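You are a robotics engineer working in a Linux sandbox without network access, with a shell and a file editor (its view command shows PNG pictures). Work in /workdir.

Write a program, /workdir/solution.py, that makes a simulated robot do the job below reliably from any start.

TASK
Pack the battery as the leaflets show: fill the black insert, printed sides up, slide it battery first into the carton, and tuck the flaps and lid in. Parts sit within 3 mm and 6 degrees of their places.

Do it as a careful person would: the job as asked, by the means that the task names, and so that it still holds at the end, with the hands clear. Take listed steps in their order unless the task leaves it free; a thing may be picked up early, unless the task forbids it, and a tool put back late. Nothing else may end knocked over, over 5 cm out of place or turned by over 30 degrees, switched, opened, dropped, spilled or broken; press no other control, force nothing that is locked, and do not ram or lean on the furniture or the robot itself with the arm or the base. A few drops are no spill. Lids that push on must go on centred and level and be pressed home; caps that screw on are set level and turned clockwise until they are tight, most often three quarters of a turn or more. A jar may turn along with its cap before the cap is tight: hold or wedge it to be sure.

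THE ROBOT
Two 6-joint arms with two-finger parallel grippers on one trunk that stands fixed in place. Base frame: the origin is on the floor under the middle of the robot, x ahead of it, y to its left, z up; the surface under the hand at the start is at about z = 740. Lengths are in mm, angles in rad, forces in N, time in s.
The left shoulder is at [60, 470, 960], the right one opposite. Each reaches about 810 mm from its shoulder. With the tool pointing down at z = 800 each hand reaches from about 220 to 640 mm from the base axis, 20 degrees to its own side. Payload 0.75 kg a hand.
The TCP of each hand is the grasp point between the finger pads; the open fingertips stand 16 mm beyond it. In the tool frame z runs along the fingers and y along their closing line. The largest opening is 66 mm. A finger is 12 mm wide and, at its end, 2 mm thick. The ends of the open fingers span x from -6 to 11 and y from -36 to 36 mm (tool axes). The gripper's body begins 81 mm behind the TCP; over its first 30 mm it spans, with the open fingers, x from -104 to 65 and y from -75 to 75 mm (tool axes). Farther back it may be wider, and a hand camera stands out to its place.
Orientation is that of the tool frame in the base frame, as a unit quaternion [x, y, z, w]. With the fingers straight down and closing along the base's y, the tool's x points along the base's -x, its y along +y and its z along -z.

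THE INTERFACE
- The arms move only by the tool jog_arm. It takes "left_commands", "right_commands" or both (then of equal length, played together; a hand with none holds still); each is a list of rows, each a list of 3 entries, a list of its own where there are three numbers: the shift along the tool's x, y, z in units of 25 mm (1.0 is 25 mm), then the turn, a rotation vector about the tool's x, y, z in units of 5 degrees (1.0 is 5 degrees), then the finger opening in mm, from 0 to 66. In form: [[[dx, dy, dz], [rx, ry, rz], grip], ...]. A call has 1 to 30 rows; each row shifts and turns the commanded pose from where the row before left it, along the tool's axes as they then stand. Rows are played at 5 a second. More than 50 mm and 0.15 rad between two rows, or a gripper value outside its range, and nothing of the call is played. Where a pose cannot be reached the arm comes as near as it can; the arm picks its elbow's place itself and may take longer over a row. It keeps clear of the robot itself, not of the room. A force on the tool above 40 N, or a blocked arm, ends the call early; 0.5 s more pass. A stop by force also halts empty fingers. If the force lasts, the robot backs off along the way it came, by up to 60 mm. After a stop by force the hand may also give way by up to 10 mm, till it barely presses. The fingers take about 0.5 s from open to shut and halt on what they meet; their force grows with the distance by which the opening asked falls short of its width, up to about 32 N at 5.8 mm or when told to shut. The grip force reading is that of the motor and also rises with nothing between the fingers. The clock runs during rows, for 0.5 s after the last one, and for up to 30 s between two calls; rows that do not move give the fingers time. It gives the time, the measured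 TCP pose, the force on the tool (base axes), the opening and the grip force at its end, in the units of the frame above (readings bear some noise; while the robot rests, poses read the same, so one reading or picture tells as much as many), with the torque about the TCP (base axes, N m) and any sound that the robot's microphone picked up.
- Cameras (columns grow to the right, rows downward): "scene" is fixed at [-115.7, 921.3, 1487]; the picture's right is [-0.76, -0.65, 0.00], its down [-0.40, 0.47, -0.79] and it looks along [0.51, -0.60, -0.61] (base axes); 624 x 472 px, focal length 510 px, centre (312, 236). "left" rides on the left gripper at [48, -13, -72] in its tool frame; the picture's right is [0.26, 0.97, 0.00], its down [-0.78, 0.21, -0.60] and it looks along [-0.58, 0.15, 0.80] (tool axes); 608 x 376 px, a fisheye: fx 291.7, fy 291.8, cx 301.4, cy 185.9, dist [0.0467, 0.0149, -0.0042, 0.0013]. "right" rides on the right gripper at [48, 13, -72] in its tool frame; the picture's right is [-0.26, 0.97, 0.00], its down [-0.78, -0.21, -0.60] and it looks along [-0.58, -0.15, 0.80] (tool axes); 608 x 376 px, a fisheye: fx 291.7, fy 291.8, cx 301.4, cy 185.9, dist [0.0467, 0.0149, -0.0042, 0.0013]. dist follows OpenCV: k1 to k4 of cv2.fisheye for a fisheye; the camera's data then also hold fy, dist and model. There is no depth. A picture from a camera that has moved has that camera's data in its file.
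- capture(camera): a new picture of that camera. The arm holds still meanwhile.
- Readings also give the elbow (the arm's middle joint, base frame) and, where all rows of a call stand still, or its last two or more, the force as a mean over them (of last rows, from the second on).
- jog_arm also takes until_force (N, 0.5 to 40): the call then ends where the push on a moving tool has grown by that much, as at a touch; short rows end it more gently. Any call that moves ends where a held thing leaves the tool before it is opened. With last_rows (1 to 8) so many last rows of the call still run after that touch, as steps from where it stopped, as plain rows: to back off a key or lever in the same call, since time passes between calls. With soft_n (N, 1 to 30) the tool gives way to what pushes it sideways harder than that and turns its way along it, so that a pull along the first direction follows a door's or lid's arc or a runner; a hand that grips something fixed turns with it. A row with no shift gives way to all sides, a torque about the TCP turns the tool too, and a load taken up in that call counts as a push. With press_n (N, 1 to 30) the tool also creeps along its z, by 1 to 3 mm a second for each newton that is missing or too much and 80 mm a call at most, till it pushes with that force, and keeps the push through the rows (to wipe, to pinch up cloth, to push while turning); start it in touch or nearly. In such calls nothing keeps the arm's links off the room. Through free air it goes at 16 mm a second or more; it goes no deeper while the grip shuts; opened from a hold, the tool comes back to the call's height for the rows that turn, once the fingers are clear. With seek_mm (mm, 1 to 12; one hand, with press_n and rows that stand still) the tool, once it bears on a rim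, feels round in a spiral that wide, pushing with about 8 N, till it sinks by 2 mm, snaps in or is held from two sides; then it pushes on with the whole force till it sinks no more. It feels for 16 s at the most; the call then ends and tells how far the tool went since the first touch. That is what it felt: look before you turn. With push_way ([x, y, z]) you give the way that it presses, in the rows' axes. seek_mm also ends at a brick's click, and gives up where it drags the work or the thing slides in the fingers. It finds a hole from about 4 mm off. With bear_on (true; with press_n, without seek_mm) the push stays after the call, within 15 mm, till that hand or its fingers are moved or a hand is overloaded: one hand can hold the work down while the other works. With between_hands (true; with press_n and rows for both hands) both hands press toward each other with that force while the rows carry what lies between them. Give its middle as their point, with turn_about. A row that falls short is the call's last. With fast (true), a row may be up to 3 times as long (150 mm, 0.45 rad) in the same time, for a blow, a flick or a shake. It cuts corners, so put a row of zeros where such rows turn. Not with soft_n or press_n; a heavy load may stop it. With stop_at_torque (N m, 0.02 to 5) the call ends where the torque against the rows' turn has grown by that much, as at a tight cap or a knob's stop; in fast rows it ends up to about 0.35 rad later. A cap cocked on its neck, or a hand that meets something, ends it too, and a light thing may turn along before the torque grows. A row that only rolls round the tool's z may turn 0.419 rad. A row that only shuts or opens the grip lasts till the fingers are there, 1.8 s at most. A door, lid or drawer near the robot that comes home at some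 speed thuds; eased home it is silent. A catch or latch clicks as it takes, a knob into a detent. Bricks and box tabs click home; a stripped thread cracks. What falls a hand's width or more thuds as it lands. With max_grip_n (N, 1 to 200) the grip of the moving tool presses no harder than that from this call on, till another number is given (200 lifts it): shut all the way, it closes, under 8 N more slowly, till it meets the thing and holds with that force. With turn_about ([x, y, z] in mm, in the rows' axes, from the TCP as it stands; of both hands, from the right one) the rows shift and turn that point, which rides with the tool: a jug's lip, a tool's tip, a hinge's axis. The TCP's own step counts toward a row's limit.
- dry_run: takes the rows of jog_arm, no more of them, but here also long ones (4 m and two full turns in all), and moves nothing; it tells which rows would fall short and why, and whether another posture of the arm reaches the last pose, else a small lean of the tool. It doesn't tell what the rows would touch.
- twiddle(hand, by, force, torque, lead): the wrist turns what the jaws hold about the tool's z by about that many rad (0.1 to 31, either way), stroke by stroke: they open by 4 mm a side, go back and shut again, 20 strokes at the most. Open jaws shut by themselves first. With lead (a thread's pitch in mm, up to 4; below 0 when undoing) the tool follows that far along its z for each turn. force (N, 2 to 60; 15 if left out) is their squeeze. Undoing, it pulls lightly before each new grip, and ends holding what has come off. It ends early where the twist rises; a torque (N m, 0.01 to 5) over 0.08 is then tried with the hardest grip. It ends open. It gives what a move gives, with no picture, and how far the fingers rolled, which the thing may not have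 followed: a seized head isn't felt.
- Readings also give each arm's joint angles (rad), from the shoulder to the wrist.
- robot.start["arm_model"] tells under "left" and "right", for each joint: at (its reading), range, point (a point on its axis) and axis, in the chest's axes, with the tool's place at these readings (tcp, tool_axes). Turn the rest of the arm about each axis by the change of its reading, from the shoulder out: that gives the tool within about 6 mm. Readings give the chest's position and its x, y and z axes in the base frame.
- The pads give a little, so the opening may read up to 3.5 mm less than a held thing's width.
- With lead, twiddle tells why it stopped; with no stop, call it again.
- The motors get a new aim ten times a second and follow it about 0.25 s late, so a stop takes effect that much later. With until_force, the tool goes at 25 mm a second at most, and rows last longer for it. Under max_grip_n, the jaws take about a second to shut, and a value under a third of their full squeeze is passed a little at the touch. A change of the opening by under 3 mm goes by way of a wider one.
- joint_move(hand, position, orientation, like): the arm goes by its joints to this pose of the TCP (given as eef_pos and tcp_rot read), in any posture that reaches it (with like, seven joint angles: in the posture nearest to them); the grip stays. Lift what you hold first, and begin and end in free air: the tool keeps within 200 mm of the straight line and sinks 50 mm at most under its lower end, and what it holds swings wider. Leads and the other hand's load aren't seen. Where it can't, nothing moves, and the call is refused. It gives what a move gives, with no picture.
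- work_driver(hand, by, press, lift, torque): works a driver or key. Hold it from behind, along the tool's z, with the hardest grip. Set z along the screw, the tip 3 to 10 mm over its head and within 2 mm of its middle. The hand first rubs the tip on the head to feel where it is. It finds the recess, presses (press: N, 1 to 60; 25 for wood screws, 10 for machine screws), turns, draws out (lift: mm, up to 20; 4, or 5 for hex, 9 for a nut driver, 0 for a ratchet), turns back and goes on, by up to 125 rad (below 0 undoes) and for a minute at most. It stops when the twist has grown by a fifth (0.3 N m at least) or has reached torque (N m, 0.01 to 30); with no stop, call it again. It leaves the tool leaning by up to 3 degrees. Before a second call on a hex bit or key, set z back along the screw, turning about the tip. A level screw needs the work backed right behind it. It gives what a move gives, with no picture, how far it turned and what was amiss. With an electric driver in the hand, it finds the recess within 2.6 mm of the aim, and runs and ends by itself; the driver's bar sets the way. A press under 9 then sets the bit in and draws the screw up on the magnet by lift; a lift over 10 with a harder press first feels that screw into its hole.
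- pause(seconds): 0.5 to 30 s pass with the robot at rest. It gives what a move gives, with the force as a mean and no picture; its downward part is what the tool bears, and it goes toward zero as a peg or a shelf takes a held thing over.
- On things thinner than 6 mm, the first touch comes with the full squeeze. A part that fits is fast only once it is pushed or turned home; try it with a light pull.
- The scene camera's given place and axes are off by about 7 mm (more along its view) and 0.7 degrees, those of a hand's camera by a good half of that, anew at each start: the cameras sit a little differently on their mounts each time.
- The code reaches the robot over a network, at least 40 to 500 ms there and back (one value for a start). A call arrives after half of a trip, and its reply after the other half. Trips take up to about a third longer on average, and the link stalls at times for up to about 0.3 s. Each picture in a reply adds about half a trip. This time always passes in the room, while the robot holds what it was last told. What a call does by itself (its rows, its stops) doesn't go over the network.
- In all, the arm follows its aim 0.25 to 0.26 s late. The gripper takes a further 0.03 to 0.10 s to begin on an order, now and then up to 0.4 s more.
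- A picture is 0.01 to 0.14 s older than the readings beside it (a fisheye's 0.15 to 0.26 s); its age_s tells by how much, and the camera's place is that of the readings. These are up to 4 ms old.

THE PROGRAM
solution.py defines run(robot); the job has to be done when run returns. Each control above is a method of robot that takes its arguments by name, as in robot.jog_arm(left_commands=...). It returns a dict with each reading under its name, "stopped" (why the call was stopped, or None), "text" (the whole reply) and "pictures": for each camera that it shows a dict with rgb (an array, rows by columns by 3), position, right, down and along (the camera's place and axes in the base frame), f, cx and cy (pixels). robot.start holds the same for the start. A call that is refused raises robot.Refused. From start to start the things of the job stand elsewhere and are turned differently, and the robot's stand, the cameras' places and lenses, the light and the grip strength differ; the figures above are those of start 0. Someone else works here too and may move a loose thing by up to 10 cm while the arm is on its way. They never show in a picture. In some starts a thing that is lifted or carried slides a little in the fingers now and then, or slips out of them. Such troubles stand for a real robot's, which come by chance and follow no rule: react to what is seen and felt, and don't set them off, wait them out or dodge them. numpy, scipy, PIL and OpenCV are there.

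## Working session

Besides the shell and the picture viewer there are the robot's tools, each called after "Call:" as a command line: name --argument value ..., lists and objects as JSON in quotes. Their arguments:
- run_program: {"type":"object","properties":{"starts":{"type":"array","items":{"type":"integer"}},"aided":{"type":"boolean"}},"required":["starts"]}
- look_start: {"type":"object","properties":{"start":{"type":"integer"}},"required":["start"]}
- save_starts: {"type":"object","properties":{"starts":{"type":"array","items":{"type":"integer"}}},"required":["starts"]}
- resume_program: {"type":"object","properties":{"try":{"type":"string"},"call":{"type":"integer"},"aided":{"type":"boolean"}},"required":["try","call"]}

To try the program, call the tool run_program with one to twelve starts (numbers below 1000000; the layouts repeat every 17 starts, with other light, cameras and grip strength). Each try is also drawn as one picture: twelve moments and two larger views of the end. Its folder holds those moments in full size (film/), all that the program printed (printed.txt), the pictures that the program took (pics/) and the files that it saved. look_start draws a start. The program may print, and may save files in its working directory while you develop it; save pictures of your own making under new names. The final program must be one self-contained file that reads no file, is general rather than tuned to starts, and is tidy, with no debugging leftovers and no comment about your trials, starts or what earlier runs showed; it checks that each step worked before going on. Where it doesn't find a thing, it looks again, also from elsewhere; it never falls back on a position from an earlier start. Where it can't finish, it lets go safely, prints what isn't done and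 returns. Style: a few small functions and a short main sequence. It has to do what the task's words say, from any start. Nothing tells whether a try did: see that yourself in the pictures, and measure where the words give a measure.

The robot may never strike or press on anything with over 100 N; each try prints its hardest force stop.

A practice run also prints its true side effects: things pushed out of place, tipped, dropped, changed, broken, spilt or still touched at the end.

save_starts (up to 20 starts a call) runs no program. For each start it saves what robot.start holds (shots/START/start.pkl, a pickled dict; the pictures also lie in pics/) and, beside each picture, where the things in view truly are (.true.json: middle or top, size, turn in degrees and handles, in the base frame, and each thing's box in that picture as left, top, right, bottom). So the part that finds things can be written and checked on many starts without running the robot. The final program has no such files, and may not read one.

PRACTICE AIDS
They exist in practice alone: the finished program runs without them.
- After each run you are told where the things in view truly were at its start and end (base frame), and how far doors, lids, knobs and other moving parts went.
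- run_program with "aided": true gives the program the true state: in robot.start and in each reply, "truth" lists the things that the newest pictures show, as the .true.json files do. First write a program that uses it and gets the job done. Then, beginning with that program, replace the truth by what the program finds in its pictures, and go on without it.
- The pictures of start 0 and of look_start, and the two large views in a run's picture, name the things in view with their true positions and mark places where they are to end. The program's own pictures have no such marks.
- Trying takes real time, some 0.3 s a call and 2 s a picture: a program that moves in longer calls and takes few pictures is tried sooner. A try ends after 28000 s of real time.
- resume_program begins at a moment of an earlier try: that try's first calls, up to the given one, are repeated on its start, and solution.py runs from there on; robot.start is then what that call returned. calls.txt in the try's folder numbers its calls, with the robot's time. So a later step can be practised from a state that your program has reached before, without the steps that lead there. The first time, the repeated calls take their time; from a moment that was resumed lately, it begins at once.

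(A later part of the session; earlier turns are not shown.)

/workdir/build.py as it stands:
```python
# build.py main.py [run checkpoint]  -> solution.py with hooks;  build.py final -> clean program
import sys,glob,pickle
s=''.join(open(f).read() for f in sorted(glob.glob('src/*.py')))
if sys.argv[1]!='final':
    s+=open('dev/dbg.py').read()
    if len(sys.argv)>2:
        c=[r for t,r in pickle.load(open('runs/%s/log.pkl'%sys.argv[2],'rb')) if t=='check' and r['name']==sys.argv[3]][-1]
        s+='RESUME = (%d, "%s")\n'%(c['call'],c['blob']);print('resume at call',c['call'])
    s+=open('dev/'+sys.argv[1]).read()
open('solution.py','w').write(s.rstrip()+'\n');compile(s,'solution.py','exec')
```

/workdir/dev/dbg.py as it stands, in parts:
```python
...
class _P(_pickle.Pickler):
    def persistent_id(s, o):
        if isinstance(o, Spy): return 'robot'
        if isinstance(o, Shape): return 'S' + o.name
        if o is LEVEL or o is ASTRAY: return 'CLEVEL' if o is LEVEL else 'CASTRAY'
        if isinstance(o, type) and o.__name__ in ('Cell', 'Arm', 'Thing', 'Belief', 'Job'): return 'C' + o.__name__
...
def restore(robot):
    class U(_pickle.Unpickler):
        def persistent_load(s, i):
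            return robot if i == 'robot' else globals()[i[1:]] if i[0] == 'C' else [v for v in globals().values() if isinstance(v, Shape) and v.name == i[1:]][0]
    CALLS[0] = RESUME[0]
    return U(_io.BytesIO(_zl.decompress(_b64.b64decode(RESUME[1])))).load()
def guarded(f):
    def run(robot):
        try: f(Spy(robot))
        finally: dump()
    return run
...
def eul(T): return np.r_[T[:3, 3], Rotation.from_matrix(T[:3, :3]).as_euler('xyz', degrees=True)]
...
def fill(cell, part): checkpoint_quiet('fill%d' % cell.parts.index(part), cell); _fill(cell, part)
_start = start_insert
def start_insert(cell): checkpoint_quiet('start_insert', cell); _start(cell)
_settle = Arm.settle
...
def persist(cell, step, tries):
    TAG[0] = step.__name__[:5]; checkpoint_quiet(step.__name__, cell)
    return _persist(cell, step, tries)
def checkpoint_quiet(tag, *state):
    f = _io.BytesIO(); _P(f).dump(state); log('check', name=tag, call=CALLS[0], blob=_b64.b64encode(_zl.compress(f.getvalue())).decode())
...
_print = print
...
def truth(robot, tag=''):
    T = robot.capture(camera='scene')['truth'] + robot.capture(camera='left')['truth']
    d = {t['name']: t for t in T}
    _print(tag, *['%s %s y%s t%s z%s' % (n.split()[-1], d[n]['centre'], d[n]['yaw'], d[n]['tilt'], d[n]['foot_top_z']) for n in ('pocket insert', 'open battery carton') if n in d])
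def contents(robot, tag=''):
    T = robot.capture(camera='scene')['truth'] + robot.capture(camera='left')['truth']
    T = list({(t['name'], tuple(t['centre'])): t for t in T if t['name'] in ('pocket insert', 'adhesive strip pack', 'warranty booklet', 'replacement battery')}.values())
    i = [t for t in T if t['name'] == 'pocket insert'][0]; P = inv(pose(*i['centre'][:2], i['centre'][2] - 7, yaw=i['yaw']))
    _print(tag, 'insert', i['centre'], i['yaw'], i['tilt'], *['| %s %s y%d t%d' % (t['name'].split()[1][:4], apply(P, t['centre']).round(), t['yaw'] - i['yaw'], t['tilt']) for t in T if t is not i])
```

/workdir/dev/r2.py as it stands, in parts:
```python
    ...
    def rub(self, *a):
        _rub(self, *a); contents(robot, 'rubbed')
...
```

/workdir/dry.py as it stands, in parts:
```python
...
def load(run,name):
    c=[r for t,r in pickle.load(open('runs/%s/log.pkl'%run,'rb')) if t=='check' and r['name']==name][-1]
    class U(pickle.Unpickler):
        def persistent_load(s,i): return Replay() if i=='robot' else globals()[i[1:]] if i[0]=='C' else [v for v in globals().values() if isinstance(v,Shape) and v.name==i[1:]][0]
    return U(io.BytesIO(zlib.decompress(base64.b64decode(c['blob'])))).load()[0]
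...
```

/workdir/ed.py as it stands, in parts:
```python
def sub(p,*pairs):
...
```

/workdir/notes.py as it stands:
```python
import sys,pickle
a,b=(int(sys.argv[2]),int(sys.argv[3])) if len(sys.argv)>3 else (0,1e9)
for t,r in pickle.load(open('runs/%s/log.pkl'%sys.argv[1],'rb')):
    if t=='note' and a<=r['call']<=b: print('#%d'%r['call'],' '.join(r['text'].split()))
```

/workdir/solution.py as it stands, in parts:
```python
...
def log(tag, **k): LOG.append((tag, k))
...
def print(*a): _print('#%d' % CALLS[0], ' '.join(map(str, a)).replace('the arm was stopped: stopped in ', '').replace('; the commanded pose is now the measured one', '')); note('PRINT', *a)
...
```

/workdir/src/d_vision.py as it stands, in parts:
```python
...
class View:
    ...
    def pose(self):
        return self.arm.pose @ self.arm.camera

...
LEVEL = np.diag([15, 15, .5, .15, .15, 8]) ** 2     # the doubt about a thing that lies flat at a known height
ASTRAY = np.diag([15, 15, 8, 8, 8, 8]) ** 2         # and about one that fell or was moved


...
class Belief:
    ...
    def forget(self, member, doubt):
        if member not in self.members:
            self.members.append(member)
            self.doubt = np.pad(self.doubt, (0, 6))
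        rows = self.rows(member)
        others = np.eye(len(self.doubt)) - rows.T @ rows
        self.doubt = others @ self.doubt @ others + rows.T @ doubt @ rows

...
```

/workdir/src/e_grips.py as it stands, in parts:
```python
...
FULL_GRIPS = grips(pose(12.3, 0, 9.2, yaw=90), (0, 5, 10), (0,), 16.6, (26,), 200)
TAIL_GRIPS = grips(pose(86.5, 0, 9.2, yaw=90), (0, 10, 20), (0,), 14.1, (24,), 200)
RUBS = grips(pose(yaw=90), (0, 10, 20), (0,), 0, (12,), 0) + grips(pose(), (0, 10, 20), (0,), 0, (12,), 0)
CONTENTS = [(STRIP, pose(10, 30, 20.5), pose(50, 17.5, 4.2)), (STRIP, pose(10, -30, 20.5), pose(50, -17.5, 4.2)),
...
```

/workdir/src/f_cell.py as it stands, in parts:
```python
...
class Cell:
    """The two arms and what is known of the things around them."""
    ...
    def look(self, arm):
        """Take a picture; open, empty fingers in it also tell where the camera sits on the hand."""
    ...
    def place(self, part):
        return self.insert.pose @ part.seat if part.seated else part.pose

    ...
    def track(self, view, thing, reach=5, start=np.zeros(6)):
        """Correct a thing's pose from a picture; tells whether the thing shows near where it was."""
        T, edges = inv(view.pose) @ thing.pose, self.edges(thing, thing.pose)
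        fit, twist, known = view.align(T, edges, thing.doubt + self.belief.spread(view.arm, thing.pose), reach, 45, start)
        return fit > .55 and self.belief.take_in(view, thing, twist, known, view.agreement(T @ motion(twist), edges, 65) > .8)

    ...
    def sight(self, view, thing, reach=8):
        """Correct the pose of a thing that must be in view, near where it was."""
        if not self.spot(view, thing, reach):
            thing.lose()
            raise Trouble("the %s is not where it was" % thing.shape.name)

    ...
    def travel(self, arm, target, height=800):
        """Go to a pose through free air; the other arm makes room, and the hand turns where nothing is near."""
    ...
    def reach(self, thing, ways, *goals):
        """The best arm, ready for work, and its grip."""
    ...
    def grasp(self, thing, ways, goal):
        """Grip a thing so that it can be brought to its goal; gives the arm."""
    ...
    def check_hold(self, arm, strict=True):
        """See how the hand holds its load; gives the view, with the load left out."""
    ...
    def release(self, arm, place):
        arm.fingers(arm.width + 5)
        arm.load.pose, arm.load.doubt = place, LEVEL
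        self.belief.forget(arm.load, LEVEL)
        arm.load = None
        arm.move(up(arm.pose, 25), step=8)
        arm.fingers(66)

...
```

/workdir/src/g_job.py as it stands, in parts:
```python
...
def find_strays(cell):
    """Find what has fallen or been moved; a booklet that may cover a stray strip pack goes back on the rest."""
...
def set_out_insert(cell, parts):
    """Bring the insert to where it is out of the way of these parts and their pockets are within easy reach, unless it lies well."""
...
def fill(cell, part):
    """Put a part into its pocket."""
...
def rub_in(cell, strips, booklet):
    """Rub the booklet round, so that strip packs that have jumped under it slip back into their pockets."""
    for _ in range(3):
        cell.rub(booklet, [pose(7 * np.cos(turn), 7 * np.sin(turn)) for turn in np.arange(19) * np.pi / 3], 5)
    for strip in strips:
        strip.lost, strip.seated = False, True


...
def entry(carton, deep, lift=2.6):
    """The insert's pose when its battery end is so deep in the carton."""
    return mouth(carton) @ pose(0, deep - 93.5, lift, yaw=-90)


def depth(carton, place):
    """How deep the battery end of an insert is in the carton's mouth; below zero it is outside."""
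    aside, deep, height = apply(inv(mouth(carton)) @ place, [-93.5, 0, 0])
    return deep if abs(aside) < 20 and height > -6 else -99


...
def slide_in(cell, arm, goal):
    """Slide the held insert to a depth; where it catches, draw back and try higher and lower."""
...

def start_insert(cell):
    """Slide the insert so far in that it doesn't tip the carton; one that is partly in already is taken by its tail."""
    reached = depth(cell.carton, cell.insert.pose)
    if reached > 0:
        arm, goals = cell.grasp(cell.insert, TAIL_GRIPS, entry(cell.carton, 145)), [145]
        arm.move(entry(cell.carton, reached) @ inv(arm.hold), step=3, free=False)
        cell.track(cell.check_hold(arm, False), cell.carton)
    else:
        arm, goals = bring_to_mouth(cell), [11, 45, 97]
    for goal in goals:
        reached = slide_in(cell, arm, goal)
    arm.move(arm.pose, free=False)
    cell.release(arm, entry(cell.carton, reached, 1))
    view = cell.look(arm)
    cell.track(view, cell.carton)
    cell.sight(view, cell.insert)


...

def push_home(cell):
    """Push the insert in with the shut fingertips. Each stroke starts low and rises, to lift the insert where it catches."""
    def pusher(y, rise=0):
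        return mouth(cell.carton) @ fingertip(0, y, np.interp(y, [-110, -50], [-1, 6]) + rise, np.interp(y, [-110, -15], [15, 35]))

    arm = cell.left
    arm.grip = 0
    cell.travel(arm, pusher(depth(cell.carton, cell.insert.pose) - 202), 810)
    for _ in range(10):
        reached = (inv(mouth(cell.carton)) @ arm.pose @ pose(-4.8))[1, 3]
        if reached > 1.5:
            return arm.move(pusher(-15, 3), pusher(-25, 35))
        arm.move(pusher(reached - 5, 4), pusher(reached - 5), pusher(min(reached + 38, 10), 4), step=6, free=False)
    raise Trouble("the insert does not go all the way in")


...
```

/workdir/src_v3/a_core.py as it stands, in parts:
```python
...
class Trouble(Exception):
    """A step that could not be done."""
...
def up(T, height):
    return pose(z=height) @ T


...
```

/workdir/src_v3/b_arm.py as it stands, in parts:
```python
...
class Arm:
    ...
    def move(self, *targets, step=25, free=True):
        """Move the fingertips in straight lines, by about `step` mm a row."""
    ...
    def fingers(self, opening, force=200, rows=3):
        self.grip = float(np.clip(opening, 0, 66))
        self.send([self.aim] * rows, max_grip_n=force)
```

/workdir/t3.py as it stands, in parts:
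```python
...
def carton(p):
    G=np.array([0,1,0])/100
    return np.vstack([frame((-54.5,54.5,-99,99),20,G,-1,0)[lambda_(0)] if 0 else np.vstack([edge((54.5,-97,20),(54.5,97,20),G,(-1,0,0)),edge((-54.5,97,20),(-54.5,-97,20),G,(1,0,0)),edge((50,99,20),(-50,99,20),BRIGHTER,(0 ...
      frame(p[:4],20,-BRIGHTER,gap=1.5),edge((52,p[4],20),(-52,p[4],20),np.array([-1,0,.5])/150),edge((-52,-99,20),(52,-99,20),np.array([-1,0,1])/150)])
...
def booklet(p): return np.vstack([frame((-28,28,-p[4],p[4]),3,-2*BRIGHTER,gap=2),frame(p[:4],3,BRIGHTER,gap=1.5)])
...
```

```bash
cd /workdir; cat > dev/p4.py <<'E'
def run(robot):
    cell, = restore(robot)
    def rel(self, arm, place):
        truth(robot, 'before release %s' % eul(inv(entry(cell.carton, 0, 0)) @ arm.pose @ arm.hold))
        arm.fingers(arm.width + 5); truth(robot, 'opened %s' % arm.pose[:3, 3])
        arm.move(up(arm.pose, 3), step=8); truth(robot, 'up 3 %s' % arm.pose[:3, 3])
        arm.move(up(arm.pose, 22), step=8); truth(robot, 'up %s' % arm.pose[:3, 3])
        raise Trouble('x')
    Cell.release = rel
    with suppress(Trouble): start_insert(cell)
run = guarded(run)
E
python3 build.py p4.py 040_start8 start_insert; cat runs/035*/printed.txt | cut -c1-220
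```

```text
resume at call 253
found insert [335.0, 63.0, 747.0] -82.0 0 | batt [-42.  -1.   9.] y0 t0 | book [49. -1. 10.] y0 t2 | stri [ 45. -17.   7.] y0 t4 | stri [46. 18.  7.] y2 t4
pressed [-1.68 -0.43  1.1 ] [-4.4, 7.3, 2.2] insert [335.0, 63.0, 747.0] -82.0 0 | batt [-42.  -1.   9.] y0 t0 | book [50. -0.  9.] y0 t2 | stri [ 46. -18.   7.] y0 t4 | stri [47. 18.  7.] y2 t4 | book [50. -0. 10.] y0 t
rubbed [ 1.84 -2.95  0.52] insert [335.0, 63.0, 747.0] -82.0 0 | batt [-42.  -1.   9.] y0 t0 | book [49.  0. 10.] y0 t2 | stri [ 45. -17.   7.] y0 t3 | stri [46. 18.  7.] y1 t3
rubbed [ 2.82 -2.47  0.53] insert [335.0, 63.0, 747.0] -82.0 0 | batt [-41.  -0.   9.] y0 t0 | book [49.  0. 10.] y0 t2 | stri [ 46. -18.   7.] y0 t2 | stri [46. 18.  7.] y1 t2
pressed [ 2.42 -1.63  0.82] [-2.3, 4.3, 2.0] insert [335.0, 63.0, 747.0] -82.0 0 | batt [-41.  -0.   9.] y0 t0 | book [49.  0. 10.] y0 t2 | stri [ 46. -18.   7.] y0 t2 | stri [46. 18.  7.] y1 t2
rubbed [ 1.39 -3.63  0.79] insert [335.0, 63.0, 747.0] -82.0 0 | batt [-41.  -0.   9.] y0 t0 | book [50. -0.  9.] y0 t2 | stri [ 48. -18.   6.] y0 t4 | stri [48. 18.  7.] y1 t3
rubbed [ 2.19 -4.62  1.34] insert [336.0, 61.0, 747.0] -82.0 0 | batt [-41.  -0.   9.] y0 t0 | book [50. -0.  9.] y0 t2 | stri [ 49. -18.   5.] y0 t0 | stri [48. 18.  6.] y1 t4 | book [51.  1.  9.] y0 t2
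pressed [ 1.71 -4.34  1.07] [2.7, -4.1, 2.6] insert [336.0, 61.0, 747.0] -82.0 0 | batt [-41.  -0.   9.] y0 t0 | book [49.  0.  9.] y0 t2 | stri [ 49. -18.   5.] y0 t0 | stri [47. 18.  7.] y1 t2
rubbed [ 1.65 -3.44 -0.02] insert [336.0, 61.0, 747.0] -82.0 0 | batt [-40.  -0.   9.] y0 t0 | book [51.  1.  9.] y0 t0 | stri [ 50. -18.   5.] y0 t0 | stri [50. 17.  5.] y0 t0
rubbed [ 1.52 -5.58 -0.04] insert [336.0, 60.0, 747.0] -82.0 0 | batt [-41.  -0.   9.] y0 t0 | book [51.  1.  9.] y0 t0 | stri [ 49. -18.   5.] y0 t0 | stri [50. 18.  5.] y0 t0
end insert [336.0, 60.0, 747.0] -82.0 0 | batt [-41.  -0.   9.] y0 t0 | book [51.  1.  9.] y0 t0 | stri [ 49. -18.   5.] y0 t0 | stri [50. 18.  5.] y0 t0
```

Call:
resume_program --try "040_start8" --call 253 --aided true

```text
start 8: the program ran to its end; ended at 616 s after 43 calls; force stops 0; side effects: none; picture: runs/041_start8/film.png
truly, at the start (base frame, mm): pocket insert middle [302.0, 167.0, 747.0], turned -88.0 degrees; replacement battery middle [444.0, 164.0, 762.0], turned -84.0 degrees; warranty booklet middle [463.0, -25.0, 761.0], turned -84.0 degrees; adhesive strip pack middle [424.0, 61.0, 761.0], turned -84.0 degrees; adhesive strip pack middle [484.0, 68.0, 761.0], turned -84.0 degrees; open battery carton middle [370.0, 490.0, 780.0], turned 180.0 degrees; dust flap middle [426.0, 382.0, 781.0], turned to 105.0 degrees (shut 0.0, open 150.0); carton lid middle [370.0, 381.0, 769.0], turned to 100.0 degrees (shut 0.0, open 175.0); tuck tongue middle [370.0, 366.0, 768.0], turned to 80.0 degrees (shut -20.0, open 90.0); dust flap middle [314.0, 382.0, 781.0], turned to 105.0 degrees (shut 0.0, open 150.0); leaflet middle [646.0, 530.0, 873.0], turned -86.0 degrees; parts rest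 middle [453.0, 75.0, 750.0], turned -84.0 degrees; white cell nest middle [525.0, -288.0, 746.0], turned -90.0 degrees
truly, at the end (base frame, mm): pocket insert middle [371.0, 392.0, 779.0], turned -90.0 degrees; replacement battery middle [370.0, 432.0, 781.0], turned -90.0 degrees; warranty booklet middle [371.0, 342.0, 780.0], turned -90.0 degrees; open battery carton middle [370.0, 490.0, 780.0], turned 180.0 degrees; carton lid middle [370.0, 381.0, 769.0], turned to 100.0 degrees (shut 0.0, open 175.0); dust flap middle [314.0, 383.0, 781.0], turned to 105.0 degrees (shut 0.0, open 150.0); dust flap middle [426.0, 383.0, 781.0], turned to 105.0 degrees (shut 0.0, open 150.0); leaflet middle [646.0, 530.0, 873.0], turned -86.0 degrees; yellow cell nest middle [525.0, -458.0, 746.0], turned -90.0 degrees; blue cell nest middle [525.0, -373.0, 746.0], turned -90.0 degrees; parts rest middle [453.0, 75.0, 750.0], turned -84.0 degrees; white cell nest middle [525.0, -288.0, 746.0], turned -90.0 degrees; long sample battery middle [675.0, -453.0, 762.0], turned 0.0 degrees; short sample battery middle [675.0, -375.0, 762.0], turned 0.0 degrees; cell rest middle [675.0, -375.0, 750.0], turned -90.0 degrees; slim sample battery middle [675.0, -297.0, 762.0], turned 0.0 degrees
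truly, parts that move: dust flap turns from 0 (shut) to 150 (open) degrees: 105 at the start, 105 to 105 on the way, 105 at the end; carton lid turns from 0 (shut) to 175 (open) degrees: 100 at the start, 100 to 100 on the way, 100 at the end; tuck tongue turns from -20 (shut) to 90 (open) degrees: 80 at the start, 80 to 80 on the way, 80 at the end; dust flap turns from 0 (shut) to 150 (open) degrees: 105 at the start, 105 to 105 on the way, 105 at the end; dust flap turns from 0 (shut) to 150 (open) degrees: 105 at the start, 105 to 105 on the way, 105 at the end; dust flap turns from 0 (shut) to 150 (open) degrees: 105 at the start, 105 to 105 on the way, 105 at the end
before release [-94.68  -0.07   3.61   0.36  -0.31  -0.22] insert [371.0, 392.0, 781.0] y-90.0 t0 z[774.0, 788.0] carton [370.0, 490.0, 780.0] y-180.0 t0 z[770.0, 791.0]
opened [374.32 377.41 786.2 ] insert [371.0, 392.0, 779.0] y-90.0 t0 z[772.0, 785.0] carton [370.0, 490.0, 780.0] y180.0 t0 z[770.0, 791.0]
up 3 [375.19 377.18 790.63] insert [371.0, 392.0, 779.0] y-90.0 t0 z[772.0, 785.0] carton [370.0, 490.0, 780.0] y180.0 t0 z[770.0, 790.0]
up [374.5  377.51 812.46] insert [371.0, 392.0, 779.0] y-90.0 t0 z[772.0, 785.0] carton [370.0, 490.0, 780.0] y180.0 t0 z[770.0, 790.0]
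```

```bash
cd /workdir; for d in runs/03[1-9]_start*; do python3 notes.py $(basename $d) | grep "misfit booklet" | sed "s/^/$(basename $d) /"; done
```

```text
031_start11 #142 misfit booklet [-0.15 1.06 -0. 0.85 -0.08 -0.08] 158/164
031_start14 #165 misfit booklet [ 0.08 0.05 0.01 0.19 -0.16 0.22] 162/164
031_start16 #92 misfit booklet [ 0.87 -0.17 0.01 -0.5 -0.28 -0.01] 116/118
031_start7 #116 misfit booklet [ 0.05 -1.15 0. -0.38 -0.13 0.1 ] 146/149
031_start9 #128 misfit booklet [-0.09 -0.58 -0.01 0.4 -0.05 -0.16] 159/164
032_start10 #138 misfit booklet True [ 0.79 0.31 -0.01 0.19 1.26 -0.24] 0.98 162/164
032_start13 #175 misfit booklet True [ 0.66 -0.14 -0.01 0.1 -0.28 0.15] 0.98 157/159
032_start14 #115 misfit booklet True [ 0.29 -0.24 0.02 -0.13 -0.49 0.07] 0.98 162/164
032_start15 #141 misfit booklet True [ 0.33 -0.02 0.02 0.88 -0.38 -0.16] 0.98 162/164
032_start3 #132 misfit booklet True [-0.22 0.12 0.01 -0.41 -0.06 -0. ] 0.98 161/164
032_start4 #155 misfit booklet True [ 0.52 -0.21 0.01 -0.4 -0.07 -0.09] 0.97 150/152
032_start8 #126 misfit booklet True [-0.4 -0.3 -0.01 -0.17 -0.41 -0.31] 0.99 161/164
032_start8 #199 misfit booklet True [-0.59 -0.47 -0. 0.38 2.24 0.03] 1.00 164/164
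032_start8 #235 misfit booklet True [ 0.65 -0.5 -0. -0.4 0.79 0.11] 1.00 164/164
032_start8 #265 misfit booklet True [-0.69 -0.56 -0. 0.57 2.41 0.26] 1.00 164/164
032_start8 #294 misfit booklet True [ 1.06 -0.23 0. 0.64 1.55 0.28] 1.00 144/144
032_start8 #341 misfit booklet False [ 4.82 -0.25 0. -0.87 -2.13 2.11] 1.00 164/164
032_start8 #409 misfit booklet True [ 0.97 0.32 -0.01 -0.16 0.37 0.45] 1.00 161/163
035_start8 #199 misfit booklet True [-0.59 -0.39 -0. -0.1 2.12 -0.03] 1.00 164/164
036_start11 #131 misfit booklet True [-0.95 -0.06 0. 0.99 -0.31 -0.26] 0.98 162/164
036_start13 #175 misfit booklet True [-0.32 -0.05 0.01 0.52 0.94 0.12] 0.95 150/161
036_start14 #107 misfit booklet True [ 0.38 -0.15 -0.01 0.31 0.5 0.2 ] 0.99 162/164
036_start3 #164 misfit booklet True [ 0.22 -0.47 0.01 -0.42 0.08 0.23] 0.98 162/164
036_start4 #203 misfit booklet True [ 0.31 0.71 0. 0.34 -0.12 -0.09] 0.99 161/162
036_start8 #141 misfit booklet True [ 0.69 0.01 -0.01 -0.18 -0.56 0.22] 0.99 162/164
```

```bash
cd /workdir; cat > dev/p5.py <<'E'
def run(robot):
    cell, = restore(robot)
    find_strays(cell)
    part = cell.parts[2]
    arm, grip = cell.reach(part, RUBS)
    _print(arm.side, eul(grip.hand))
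    arm.grip = 66
    cell.travel(arm, up(cell.place(part) @ grip.hand, 35))
    cell.sight(cell.look(arm), cell.insert)
    hand, arm.grip = cell.place(part) @ grip.hand, grip.opening
    arm.move(up(hand, 5), step=8)
    contents(robot, 'begin')
    for k in range(5):
        arm.move(*[up(pose(20 * np.cos(t), 20 * np.sin(t)) @ hand, -5) for t in np.arange(7) * np.pi / 3], step=6, free=False)
        contents(robot, 'rubbed %s' % (arm.pose - hand)[:3, 3])
    arm.move(up(arm.pose, 35), step=8)
    contents(robot, 'end')
run = guarded(run)
E
python3 build.py p5.py 032_start8 trouble1
```

```text
resume at call 192
```

Call:
resume_program --try "032_start8" --call 192 --aided true

```text
start 8: the program ran to its end; ended at 459 s after 35 calls; force stops 0; side effects: none; picture: runs/042_start8/film.png
truly, at the start (base frame, mm): pocket insert middle [302.0, 167.0, 747.0], turned -88.0 degrees; replacement battery middle [444.0, 164.0, 762.0], turned -84.0 degrees; warranty booklet middle [463.0, -25.0, 761.0], turned -84.0 degrees; adhesive strip pack middle [424.0, 61.0, 761.0], turned -84.0 degrees; adhesive strip pack middle [484.0, 68.0, 761.0], turned -84.0 degrees; open battery carton middle [370.0, 490.0, 780.0], turned 180.0 degrees; dust flap middle [426.0, 382.0, 781.0], turned to 105.0 degrees (shut 0.0, open 150.0); carton lid middle [370.0, 381.0, 769.0], turned to 100.0 degrees (shut 0.0, open 175.0); tuck tongue middle [370.0, 366.0, 768.0], turned to 80.0 degrees (shut -20.0, open 90.0); dust flap middle [314.0, 382.0, 781.0], turned to 105.0 degrees (shut 0.0, open 150.0); leaflet middle [646.0, 530.0, 873.0], turned -86.0 degrees; parts rest middle [453.0, 75.0, 750.0], turned -84.0 degrees; white cell nest middle [525.0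, -288.0, 746.0], turned -90.0 degrees
truly, at the end (base frame, mm): pocket insert middle [326.0, 61.0, 747.0], turned -68.0 degrees; replacement battery middle [310.0, 98.0, 749.0], turned -68.0 degrees; warranty booklet middle [345.0, 14.0, 749.0], turned -68.0 degrees; open battery carton middle [370.0, 490.0, 780.0], turned 180.0 degrees; parts rest middle [453.0, 75.0, 750.0], turned -84.0 degrees; yellow cell nest middle [525.0, -458.0, 746.0], turned -90.0 degrees; blue cell nest middle [525.0, -373.0, 746.0], turned -90.0 degrees; leaflet middle [704.0, 69.0, 873.0], turned -93.0 degrees; white cell nest middle [525.0, -288.0, 746.0], turned -90.0 degrees; tuck tongue middle [370.0, 366.0, 768.0], turned to 80.0 degrees (shut -20.0, open 90.0); carton lid middle [370.0, 381.0, 769.0], turned to 100.0 degrees (shut 0.0, open 175.0); dust flap middle [426.0, 382.0, 781.0], turned to 105.0 degrees (shut 0.0, open 150.0); long sample battery middle [675.0, -453.0, 762.0], turned 0.0 degrees; short sample battery middle [675.0, -375.0, 762.0], turned 0.0 degrees; cell rest middle [675.0, -375.0, 750.0], turned -90.0 degrees; slim sample battery middle [675.0, -297.0, 762.0], turned 0.0 degrees
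truly, parts that move: dust flap turns from 0 (shut) to 150 (open) degrees: 105 at the start, 105 to 105 on the way, 105 at the end; carton lid turns from 0 (shut) to 175 (open) degrees: 100 at the start, 100 to 100 on the way, 100 at the end; tuck tongue turns from -20 (shut) to 90 (open) degrees: 80 at the start, 80 to 80 on the way, 80 at the end; dust flap turns from 0 (shut) to 150 (open) degrees: 105 at the start, 105 to 105 on the way, 105 at the end; dust flap turns from 0 (shut) to 150 (open) degrees: 105 at the start, 105 to 105 on the way, 105 at the end
left [ 0.    0.    2.34  0.   10.   90.  ]
begin insert [335.0, 63.0, 747.0] -82.0 0 | batt [-42.  -1.   9.] y0 t0 | book [49. -1. 10.] y0 t2
rubbed [14.73 -7.89  2.25] insert [338.0, 64.0, 747.0] -77.0 0 | batt [-40.  -1.   9.] y0 t0 | book [49.  1.  9.] y0 t2
rubbed [14.43 -5.27  2.55] insert [336.0, 64.0, 747.0] -76.0 0 | batt [-41.  -0.   9.] y0 t0 | book [50.  1.  9.] y0 t2
rubbed [17.32 -6.94  2.31] insert [326.0, 58.0, 747.0] -69.0 0 | batt [-41.  -1.   9.] y0 t0 | book [50.  2.  9.] y0 t2
rubbed [16.93 -5.05  2.26] insert [326.0, 60.0, 747.0] -68.0 0 | batt [-41.  -1.   9.] y-1 t0 | book [50.  0.  9.] y0 t0
rubbed [17.94 -5.32  2.08] insert [326.0, 61.0, 747.0] -68.0 0 | batt [-40.  -1.   9.] y0 t0 | book [51.  1.  9.] y0 t0
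end insert [326.0, 61.0, 747.0] -68.0 0 | batt [-40.  -1.   9.] y0 t0 | book [51.  0.  9.] y0 t0
```

```bash
cd /workdir; cat > dev/p5.py <<'E'
def run(robot):
    cell, = restore(robot)
    find_strays(cell)
    part = cell.parts[2]
    arm, grip = cell.reach(part, RUBS)
    arm.grip = 66
    cell.travel(arm, up(cell.place(part) @ grip.hand, 35))
    cell.sight(cell.look(arm), cell.insert)
    hand, arm.grip = cell.place(part) @ grip.hand, grip.opening
    arm.move(up(hand, 5), step=8)
    contents(robot, 'begin')
    for k in range(4):
        for way in ((1, 0), (-1, 0), (0, 1), (0, -1)):
            d = cell.insert.pose[:2, :2] @ way
            first, last = pose(*-18 * d) @ hand, pose(*-9 * d) @ hand
            arm.move(up(first, 6), up(first, -5), up(last, -5), up(last, 6), step=4, free=False)
            if way[1] == 0 and way[0] == -1: contents(robot, 'x')
        contents(robot, 'rubbed')
    arm.move(up(arm.pose, 35), step=8)
    contents(robot, 'end')
run = guarded(run)
E
python3 build.py p5.py 032_start8 trouble1
```

```text
resume at call 192
```

Call:
resume_program --try "032_start8" --call 192 --aided true

```text
start 8: the program ran to its end; ended at 514 s after 51 calls; force stops 0; side effects: none; picture: runs/043_start8/film.png
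truly, at the start (base frame, mm): pocket insert middle [302.0, 167.0, 747.0], turned -88.0 degrees; replacement battery middle [444.0, 164.0, 762.0], turned -84.0 degrees; warranty booklet middle [463.0, -25.0, 761.0], turned -84.0 degrees; adhesive strip pack middle [424.0, 61.0, 761.0], turned -84.0 degrees; adhesive strip pack middle [484.0, 68.0, 761.0], turned -84.0 degrees; open battery carton middle [370.0, 490.0, 780.0], turned 180.0 degrees; dust flap middle [426.0, 382.0, 781.0], turned to 105.0 degrees (shut 0.0, open 150.0); carton lid middle [370.0, 381.0, 769.0], turned to 100.0 degrees (shut 0.0, open 175.0); tuck tongue middle [370.0, 366.0, 768.0], turned to 80.0 degrees (shut -20.0, open 90.0); dust flap middle [314.0, 382.0, 781.0], turned to 105.0 degrees (shut 0.0, open 150.0); leaflet middle [646.0, 530.0, 873.0], turned -86.0 degrees; parts rest middle [453.0, 75.0, 750.0], turned -84.0 degrees; white cell nest middle [525.0, -288.0, 746.0], turned -90.0 degrees
truly, at the end (base frame, mm): pocket insert middle [334.0, 64.0, 747.0], turned -82.0 degrees; replacement battery middle [327.0, 104.0, 749.0], turned -82.0 degrees; warranty booklet middle [339.0, 14.0, 750.0], turned -82.0 degrees; open battery carton middle [370.0, 490.0, 780.0], turned 180.0 degrees; parts rest middle [453.0, 75.0, 750.0], turned -84.0 degrees; yellow cell nest middle [525.0, -458.0, 746.0], turned -90.0 degrees; blue cell nest middle [525.0, -373.0, 746.0], turned -90.0 degrees; leaflet middle [704.0, 69.0, 873.0], turned -93.0 degrees; white cell nest middle [525.0, -288.0, 746.0], turned -90.0 degrees; tuck tongue middle [370.0, 366.0, 768.0], turned to 80.0 degrees (shut -20.0, open 90.0); carton lid middle [370.0, 381.0, 769.0], turned to 100.0 degrees (shut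 0.0, open 175.0); dust flap middle [314.0, 382.0, 781.0], turned to 105.0 degrees (shut 0.0, open 150.0); dust flap middle [426.0, 382.0, 781.0], turned to 105.0 degrees (shut 0.0, open 150.0); long sample battery middle [675.0, -453.0, 762.0], turned 0.0 degrees; short sample battery middle [675.0, -375.0, 762.0], turned 0.0 degrees; cell rest middle [675.0, -375.0, 750.0], turned -90.0 degrees
truly, parts that move: dust flap turns from 0 (shut) to 150 (open) degrees: 105 at the start, 105 to 105 on the way, 105 at the end; carton lid turns from 0 (shut) to 175 (open) degrees: 100 at the start, 100 to 100 on the way, 100 at the end; tuck tongue turns from -20 (shut) to 90 (open) degrees: 80 at the start, 80 to 80 on the way, 80 at the end; dust flap turns from 0 (shut) to 150 (open) degrees: 105 at the start, 105 to 105 on the way, 105 at the end; dust flap turns from 0 (shut) to 150 (open) degrees: 105 at the start, 105 to 105 on the way, 105 at the end
begin insert [335.0, 63.0, 747.0] -82.0 0 | batt [-42.  -1.   9.] y0 t0 | book [49. -1. 10.] y0 t2
x insert [335.0, 63.0, 747.0] -82.0 0 | batt [-42.  -1.   9.] y0 t0 | book [49.  0. 10.] y0 t2
rubbed insert [335.0, 63.0, 747.0] -82.0 0 | batt [-42.  -1.   9.] y0 t0 | book [51. -1. 10.] y0 t2
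x insert [335.0, 63.0, 747.0] -82.0 0 | batt [-42.  -1.   9.] y0 t0 | book [48. -2. 10.] y0 t2
rubbed insert [335.0, 63.0, 747.0] -82.0 0 | batt [-42.  -1.   9.] y0 t0 | book [49. -2. 10.] y0 t2
x insert [335.0, 64.0, 747.0] -82.0 0 | batt [-41.  -1.   9.] y0 t0 | book [49. -2. 10.] y0 t2
rubbed insert [334.0, 64.0, 747.0] -82.0 0 | batt [-40.  -0.   9.] y0 t0 | book [51. -1. 10.] y0 t2
x insert [334.0, 64.0, 747.0] -82.0 0 | batt [-40.  -0.   9.] y0 t0 | book [49. -1. 10.] y0 t2
rubbed insert [334.0, 64.0, 747.0] -82.0 0 | batt [-41.  -1.   9.] y0 t0 | book [50. -2. 10.] y0 t2
end insert [334.0, 64.0, 747.0] -82.0 0 | batt [-41.  -1.   9.] y0 t0 | book [50. -2. 10.] y0 t2
```

```bash
cd /workdir; cat > dev/p5.py <<'E'
def run(robot):
    cell, = restore(robot)
    find_strays(cell)
    for k in range(5):
        cell.rub(cell.parts[2], [pose(9 * np.cos(turn), 9 * np.sin(turn)) for turn in np.arange(25) * np.pi / 3], 6)
        contents(robot, 'rubbed')
run = guarded(run)
E
python3 build.py p5.py 032_start8 trouble1
```

```text
resume at call 192
```

Call:
resume_program --try "032_start8" --call 192 --aided true

```text
start 8: the program ran to its end; ended at 588 s after 67 calls; force stops 0; side effects: none; picture: runs/044_start8/film.png
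truly, at the start (base frame, mm): pocket insert middle [302.0, 167.0, 747.0], turned -88.0 degrees; replacement battery middle [444.0, 164.0, 762.0], turned -84.0 degrees; warranty booklet middle [463.0, -25.0, 761.0], turned -84.0 degrees; adhesive strip pack middle [424.0, 61.0, 761.0], turned -84.0 degrees; adhesive strip pack middle [484.0, 68.0, 761.0], turned -84.0 degrees; open battery carton middle [370.0, 490.0, 780.0], turned 180.0 degrees; dust flap middle [426.0, 382.0, 781.0], turned to 105.0 degrees (shut 0.0, open 150.0); carton lid middle [370.0, 381.0, 769.0], turned to 100.0 degrees (shut 0.0, open 175.0); tuck tongue middle [370.0, 366.0, 768.0], turned to 80.0 degrees (shut -20.0, open 90.0); dust flap middle [314.0, 382.0, 781.0], turned to 105.0 degrees (shut 0.0, open 150.0); leaflet middle [646.0, 530.0, 873.0], turned -86.0 degrees; parts rest middle [453.0, 75.0, 750.0], turned -84.0 degrees; white cell nest middle [525.0, -288.0, 746.0], turned -90.0 degrees
truly, at the end (base frame, mm): pocket insert middle [334.0, 66.0, 747.0], turned -82.0 degrees; replacement battery middle [328.0, 106.0, 749.0], turned -82.0 degrees; warranty booklet middle [342.0, 16.0, 750.0], turned -82.0 degrees; open battery carton middle [370.0, 490.0, 780.0], turned 180.0 degrees; parts rest middle [453.0, 75.0, 750.0], turned -84.0 degrees; yellow cell nest middle [525.0, -458.0, 746.0], turned -90.0 degrees; blue cell nest middle [525.0, -373.0, 746.0], turned -90.0 degrees; leaflet middle [704.0, 69.0, 873.0], turned -93.0 degrees; tuck tongue middle [370.0, 366.0, 768.0], turned to 80.0 degrees (shut -20.0, open 90.0); white cell nest middle [525.0, -288.0, 746.0], turned -90.0 degrees; carton lid middle [370.0, 381.0, 769.0], turned to 100.0 degrees (shut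 0.0, open 175.0); long sample battery middle [675.0, -453.0, 762.0], turned 0.0 degrees; short sample battery middle [675.0, -375.0, 762.0], turned 0.0 degrees; cell rest middle [675.0, -375.0, 750.0], turned -90.0 degrees; slim sample battery middle [675.0, -297.0, 762.0], turned 0.0 degrees
truly, parts that move: dust flap turns from 0 (shut) to 150 (open) degrees: 105 at the start, 105 to 105 on the way, 105 at the end; carton lid turns from 0 (shut) to 175 (open) degrees: 100 at the start, 100 to 100 on the way, 100 at the end; tuck tongue turns from -20 (shut) to 90 (open) degrees: 80 at the start, 80 to 80 on the way, 80 at the end; dust flap turns from 0 (shut) to 150 (open) degrees: 105 at the start, 105 to 105 on the way, 105 at the end; dust flap turns from 0 (shut) to 150 (open) degrees: 105 at the start, 105 to 105 on the way, 105 at the end
rubbed insert [335.0, 64.0, 747.0] -82.0 0 | batt [-41.  -1.   9.] y0 t0 | book [49.  0. 10.] y0 t2
rubbed insert [335.0, 64.0, 747.0] -82.0 0 | batt [-42.  -1.   9.] y0 t0 | book [49.  0. 10.] y0 t2
rubbed insert [334.0, 65.0, 747.0] -82.0 0 | batt [-41.  -0.   9.] y0 t0 | book [49.  1. 10.] y0 t2
rubbed insert [334.0, 66.0, 747.0] -82.0 0 | batt [-40.  -0.   9.] y0 t0 | book [50.  1. 10.] y0 t2
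rubbed insert [334.0, 66.0, 747.0] -82.0 0 | batt [-40.  -0.   9.] y0 t0 | book [51.  1. 10.] y0 t2
```

```bash
cd /workdir; cat > t32.py <<'E'
import pickle,glob
for run in (glob.glob('runs/035_*')[0],'runs/044_start8'):
    L=pickle.load(open(run+'/log.pkl','rb'))
    for t,r in L:
        if t=='pic': print(run,r['call'],[(x['name'][:8],x['centre'],x.get('tilt')) for x in r['truth'] if x['name'][:4] in('adhe','warr')])
E
python3 t32.py; ls runs/044_start8/pics | head -40; cat runs/035*/solution.py 2>/dev/null | grep -n "def contents" -A6 | cut -c1-250
```

```text
runs/035_start8 193 [('warranty', [341.0, 14.0, 750.0], 2), ('adhesive', [324.0, 16.0, 747.0], 4), ('adhesive', [359.0, 20.0, 747.0], 4)]
runs/035_start8 197 [('warranty', [341.0, 14.0, 750.0], 2), ('adhesive', [324.0, 16.0, 747.0], 4), ('adhesive', [359.0, 20.0, 747.0], 4)]
runs/035_start8 198 [('warranty', [341.0, 14.0, 750.0], 2), ('adhesive', [324.0, 16.0, 747.0], 4), ('adhesive', [359.0, 20.0, 747.0], 4)]
runs/035_start8 199 [('warranty', [341.0, 14.0, 750.0], 2), ('adhesive', [324.0, 16.0, 747.0], 4), ('adhesive', [359.0, 20.0, 747.0], 4)]
runs/035_start8 203 [('warranty', [341.0, 14.0, 750.0], 2), ('adhesive', [324.0, 16.0, 747.0], 4), ('adhesive', [359.0, 20.0, 747.0], 4)]
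runs/044_start8 193 [('warranty', [341.0, 14.0, 750.0], 2)]
runs/044_start8 197 [('warranty', [341.0, 14.0, 750.0], 2)]
runs/044_start8 198 [('warranty', [341.0, 14.0, 750.0], 2)]
runs/044_start8 199 [('warranty', [341.0, 14.0, 750.0], 2)]
runs/044_start8 201 [('warranty', [341.0, 14.0, 750.0], 2)]
runs/044_start8 213 [('warranty', [342.0, 15.0, 750.0], 2)]
runs/044_start8 225 [('warranty', [342.0, 16.0, 750.0], 2)]
runs/044_start8 237 [('warranty', [342.0, 17.0, 750.0], 2)]
runs/044_start8 249 [('warranty', [342.0, 17.0, 750.0], 2)]
231_left.json
231_left.png
236_left.json
236_left.png
237_left.json
237_left.png
238_left.json
238_left.png
240_left.json
240_left.png
250_scene.json
250_scene.png
251_left.json
251_left.png
253_left.json
253_left.png
263_scene.json
263_scene.png
264_left.json
264_left.png
266_left.json
266_left.png
276_scene.json
276_scene.png
277_left.json
277_left.png
279_left.json
279_left.png
289_scene.json
289_scene.png
290_left.json
290_left.png
292_left.json
292_left.png
302_scene.json
302_scene.png
303_left.json
303_left.png
1261:def contents(robot, tag=''):
1262-    T = robot.capture(camera='scene')['truth'] + robot.capture(camera='left')['truth']
1263-    T = list({(t['name'], tuple(t['centre'])): t for t in T if t['name'] in ('pocket insert', 'adhesive strip pack', 'warranty booklet', 'replacement battery')}.values())
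1264-    i = [t for t in T if t['name'] == 'pocket insert'][0]; P = inv(pose(*i['centre'][:2], i['centre'][2] - 7, yaw=i['yaw']))
1265-    _print(tag, 'insert', i['centre'], i['yaw'], i['tilt'], *['| %s %s y%d t%d' % (t['name'].split()[1][:4], apply(P, t['centre']).round(), t['yaw'] - i['yaw'], t['tilt']) for t in T if t is not i])
1266-RESUME = (192, "eJztfXk8lWvXvzmJJsMhcyWakMrsvjZK5iFjJBnbMrZthBIVoZ1Ku0FJkaOUEkpS3RcqJMkUdZSEQkdIKRX5bV1X5/295z11ep/n+X2eZ39+rT/6ZO/lvte+13B913et2jE8B+eEcXwRBq+hobe/P9NmfixzK1OJwUsL8giiM6ncNgwef28fOpPBY6hPC/j6PpX7yzshvl7eTCoPY1KQj0+INz2EyRALDA0Ij
1267-def run(robot):
```

```bash
cd /workdir; python3 - <<'E'
from ed import sub
sub('src/g_job.py',('def start_insert(cell):','def push_home'),'''def slide(cell, arm, *goals):
    """Slide the held insert to these depths and let go of it."""
    for goal in goals:
        reached = slide_in(cell, arm, goal)
    arm.move(arm.pose, free=False)
    cell.release(arm, entry(cell.carton, reached, 1))


def take_tail(cell):
    """Grip the half inserted insert by its tail, which may have sunk, and level it; gives the arm."""
    if cell.insert.doubt is LEVEL:
        cell.belief.forget(cell.insert, TIPPED)
        cell.insert.doubt = TIPPED
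    arm = cell.grasp(cell.insert, TAIL_GRIPS, entry(cell.carton, 160))
    arm.move(entry(cell.carton, depth(cell.carton, cell.insert.pose)) @ inv(arm.hold), step=3, free=False)
    cell.track(cell.check_hold(arm, False), cell.carton)
    return arm


def fill_insert(cell):
    """Put in the parts that are not yet in their pockets."""
    *strips, booklet, _ = cell.parts
    loose = [part for part in cell.parts if not part.seated]
    if loose:
        set_out_insert(cell, loose)
    if booklet.seated and strips[0].lost:
        rub_in(cell, strips, booklet)
    for part in loose:
        if not part.seated:
            fill(cell, part)


def load_carton(cell):
    """Do what is still to do till the full insert is so far in that it can't tip the carton."""
    if depth(cell.carton, cell.insert.pose) > 115:
        return
    find_strays(cell)
    if depth(cell.carton, cell.insert.pose) < 0:
        fill_insert(cell)
        slide(cell, bring_to_mouth(cell), 11, 45, 97)
    slide(cell, take_tail(cell), 160)


''','- 202), 810)','- 210), 810)')
sub('src/d_vision.py','''# and about one that fell or was moved
''','''# about one that fell or was moved
TIPPED = np.diag([5, 2, 2, .4, 4, 1.5]) ** 2        # and about the insert as it hangs out of the carton
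''')
sub('src/e_grips.py','(0, 10, 20), (0,), 14.1','(0, 5, 10, 20), (0,), 14.1','(0, 10, 20), (0,), 0, (12,), 0','(0, 10, 20), (0,), 0, (0,), 0')
sub('dev/dbg.py',"""_start = start_insert
def start_insert(cell): checkpoint_quiet('start_insert', cell); _start(cell)""","""_start = bring_to_mouth
def bring_to_mouth(cell): checkpoint_quiet('start_insert', cell); return _start(cell)
_tail = take_tail
def take_tail(cell): checkpoint_quiet('take_tail', cell); return _tail(cell)""",
"if o is LEVEL or o is ASTRAY: return 'CLEVEL' if o is LEVEL else 'CASTRAY'","""for n in ('LEVEL', 'ASTRAY', 'TIPPED'):
            if o is globals()[n]: return 'C' + n""")
E
cat > dev/r3.py <<'E'
def run(robot):
    cell, = restore(robot)
    _rel = Cell.release
    def rel(self, arm, place):
        _rel(self, arm, place); truth(robot, 'released')
    Cell.release = rel
    try:
        for step, tries in ((load_carton, 4), (push_home, 3)):
            persist(cell, step, tries)
    except Trouble as t: print('Not done', t)
    truth(robot, 'end')
run = guarded(run)
E
python3 build.py r3.py 040_start8 start_insert
```

```text
resume at call 253
```

Call:
resume_program --try "040_start8" --call 253 --aided true

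```text
start 8: the program ran to its end; ended at 686 s after 72 calls; force stops 0; side effects: none; picture: runs/045_start8/film.png
truly, at the start (base frame, mm): pocket insert middle [302.0, 167.0, 747.0], turned -88.0 degrees; replacement battery middle [444.0, 164.0, 762.0], turned -84.0 degrees; warranty booklet middle [463.0, -25.0, 761.0], turned -84.0 degrees; adhesive strip pack middle [424.0, 61.0, 761.0], turned -84.0 degrees; adhesive strip pack middle [484.0, 68.0, 761.0], turned -84.0 degrees; open battery carton middle [370.0, 490.0, 780.0], turned 180.0 degrees; dust flap middle [426.0, 382.0, 781.0], turned to 105.0 degrees (shut 0.0, open 150.0); carton lid middle [370.0, 381.0, 769.0], turned to 100.0 degrees (shut 0.0, open 175.0); tuck tongue middle [370.0, 366.0, 768.0], turned to 80.0 degrees (shut -20.0, open 90.0); dust flap middle [314.0, 382.0, 781.0], turned to 105.0 degrees (shut 0.0, open 150.0); leaflet middle [646.0, 530.0, 873.0], turned -86.0 degrees; parts rest middle [453.0, 75.0, 750.0], turned -84.0 degrees; white cell nest middle [525.0, -288.0, 746.0], turned -90.0 degrees
truly, at the end (base frame, mm): pocket insert middle [371.0, 489.0, 779.0], turned -90.0 degrees; open battery carton middle [370.0, 490.0, 780.0], turned -180.0 degrees; tuck tongue middle [370.0, 367.0, 768.0], turned to 80.0 degrees (shut -20.0, open 90.0); carton lid middle [370.0, 381.0, 769.0], turned to 100.1 degrees (shut 0.0, open 175.0); dust flap middle [426.0, 383.0, 781.0], turned to 105.0 degrees (shut 0.0, open 150.0); dust flap middle [314.0, 382.0, 781.0], turned to 105.0 degrees (shut 0.0, open 150.0); parts rest middle [453.0, 75.0, 750.0], turned -84.0 degrees; yellow cell nest middle [525.0, -458.0, 746.0], turned -90.0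 degrees; leaflet middle [646.0, 530.0, 873.0], turned -86.0 degrees; blue cell nest middle [525.0, -373.0, 746.0], turned -90.0 degrees; white cell nest middle [525.0, -288.0, 746.0], turned -90.0 degrees; long sample battery middle [675.0, -453.0, 762.0], turned 0.0 degrees; short sample battery middle [675.0, -375.0, 762.0], turned 0.0 degrees; leaflet middle [704.0, 69.0, 873.0], turned -93.0 degrees; cell rest middle [675.0, -375.0, 750.0], turned -90.0 degrees; slim sample battery middle [675.0, -297.0, 762.0], turned 0.0 degrees
truly, parts that move: dust flap turns from 0 (shut) to 150 (open) degrees: 105 at the start, 105 to 105 on the way, 105 at the end; carton lid turns from 0 (shut) to 175 (open) degrees: 100 at the start, 100 to 100.1 on the way, 100.1 at the end; tuck tongue turns from -20 (shut) to 90 (open) degrees: 80 at the start, 80 to 80 on the way, 80 at the end; dust flap turns from 0 (shut) to 150 (open) degrees: 105 at the start, 105 to 105 on the way, 105 at the end; dust flap turns from 0 (shut) to 150 (open) degrees: 105 at the start, 105 to 105 on the way, 105 at the end; dust flap turns from 0 (shut) to 150 (open) degrees: 105 at the start, 105 to 105 on the way, 105 at the end; dust flap turns from 0 (shut) to 150 (open) degrees: 105 at the start, 105 to 105 on the way, 105 at the end; dust flap turns from 0 (shut) to 150 (open) degrees: 105 at the start, 105 to 105 on the way, 105 at the end
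released insert [371.0, 388.0, 779.0] y-90.0 t0 z[772.0, 785.0] carton [370.0, 490.0, 780.0] y-180.0 t0 z[770.0, 790.0]
released insert [372.0, 456.0, 779.0] y-90.0 t0 z[772.0, 785.0] carton [370.0, 490.0, 780.0] y-180.0 t0 z[770.0, 790.0]
end insert [371.0, 489.0, 779.0] y-90.0 t0 z[772.0, 785.0] carton [370.0, 490.0, 780.0] y-180.0 t0 z[770.0, 790.0]
```

```bash
cd /workdir; python3 notes.py 045_start8 285 330| cut -c1-200; python3 build.py z1.py
```

```text
#285 settle 2 [0.33 0.3 0.51] [0.13 0.16 0.03]
#286 slide 11 1 [ 0.88 0.69 -0.95 0.11 -0.15 -0.13]
#287 slide 45 1 [-0.17 0.79 -0.59 0.2 -0.15 -0.11]
#288 slide 97 1 [ 2.9 0.1 0.3 0.28 -0.21 -0.2 ]
#290 fingers (20.9,) w 20.9 [ 0.18 -3.18 0.11] F 0.2
#292 fingers (66,) w 66.1 [-0.32 0.38 -0.03] F 0.1
#297 track l insert True 0.99 113/114 [ 2.66 -0.64 -1.09 -0.11 0.7 0.17]
#299 track l insert True 0.95 105/109 [ 0.72 0.28 0.46 -0.03 0.16 -0.01]
#301 track l insert True 0.95 96/99 [ 0.13 0.42 0.81 -0.09 -0.05 0.18]
#308 settle 6 [0.38 0.32 0.56] [-0.06 -0.07 0.15]
#310 fingers (8.1, 200) w 13.5 [-0.35 -0.73 0.02] F 24.2
#310 GRASP left insert astray [372.86 388.66 771.61 -0.02 0.81 -90.12] grip [86.5 0. 9.62 0. 5. 90. ] got [86.49 0.42 10.44]
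#312 hold insert w 13.5 0.92 53/57 [ 0.17 -0.68 -0.75 -0.66 -0.11 0.44] hand [86.34 0.31 11.04 0.04 4.36 89.87]
#312 track l carton True 0.62 28/29 [ 0.62 -0.04 -0.15 -0.01 -0.02 -0.26]
#313 slide 160 1 [ 0.42 0.98 0.43 0.12 -0.12 0.24]
#315 fingers (18.5,) w 18.6 [ 0.08 0.3 -0.01] F 0.0
#317 fingers (66,) w 65.7 [-0.13 0.37 0.47] F 0.0
```

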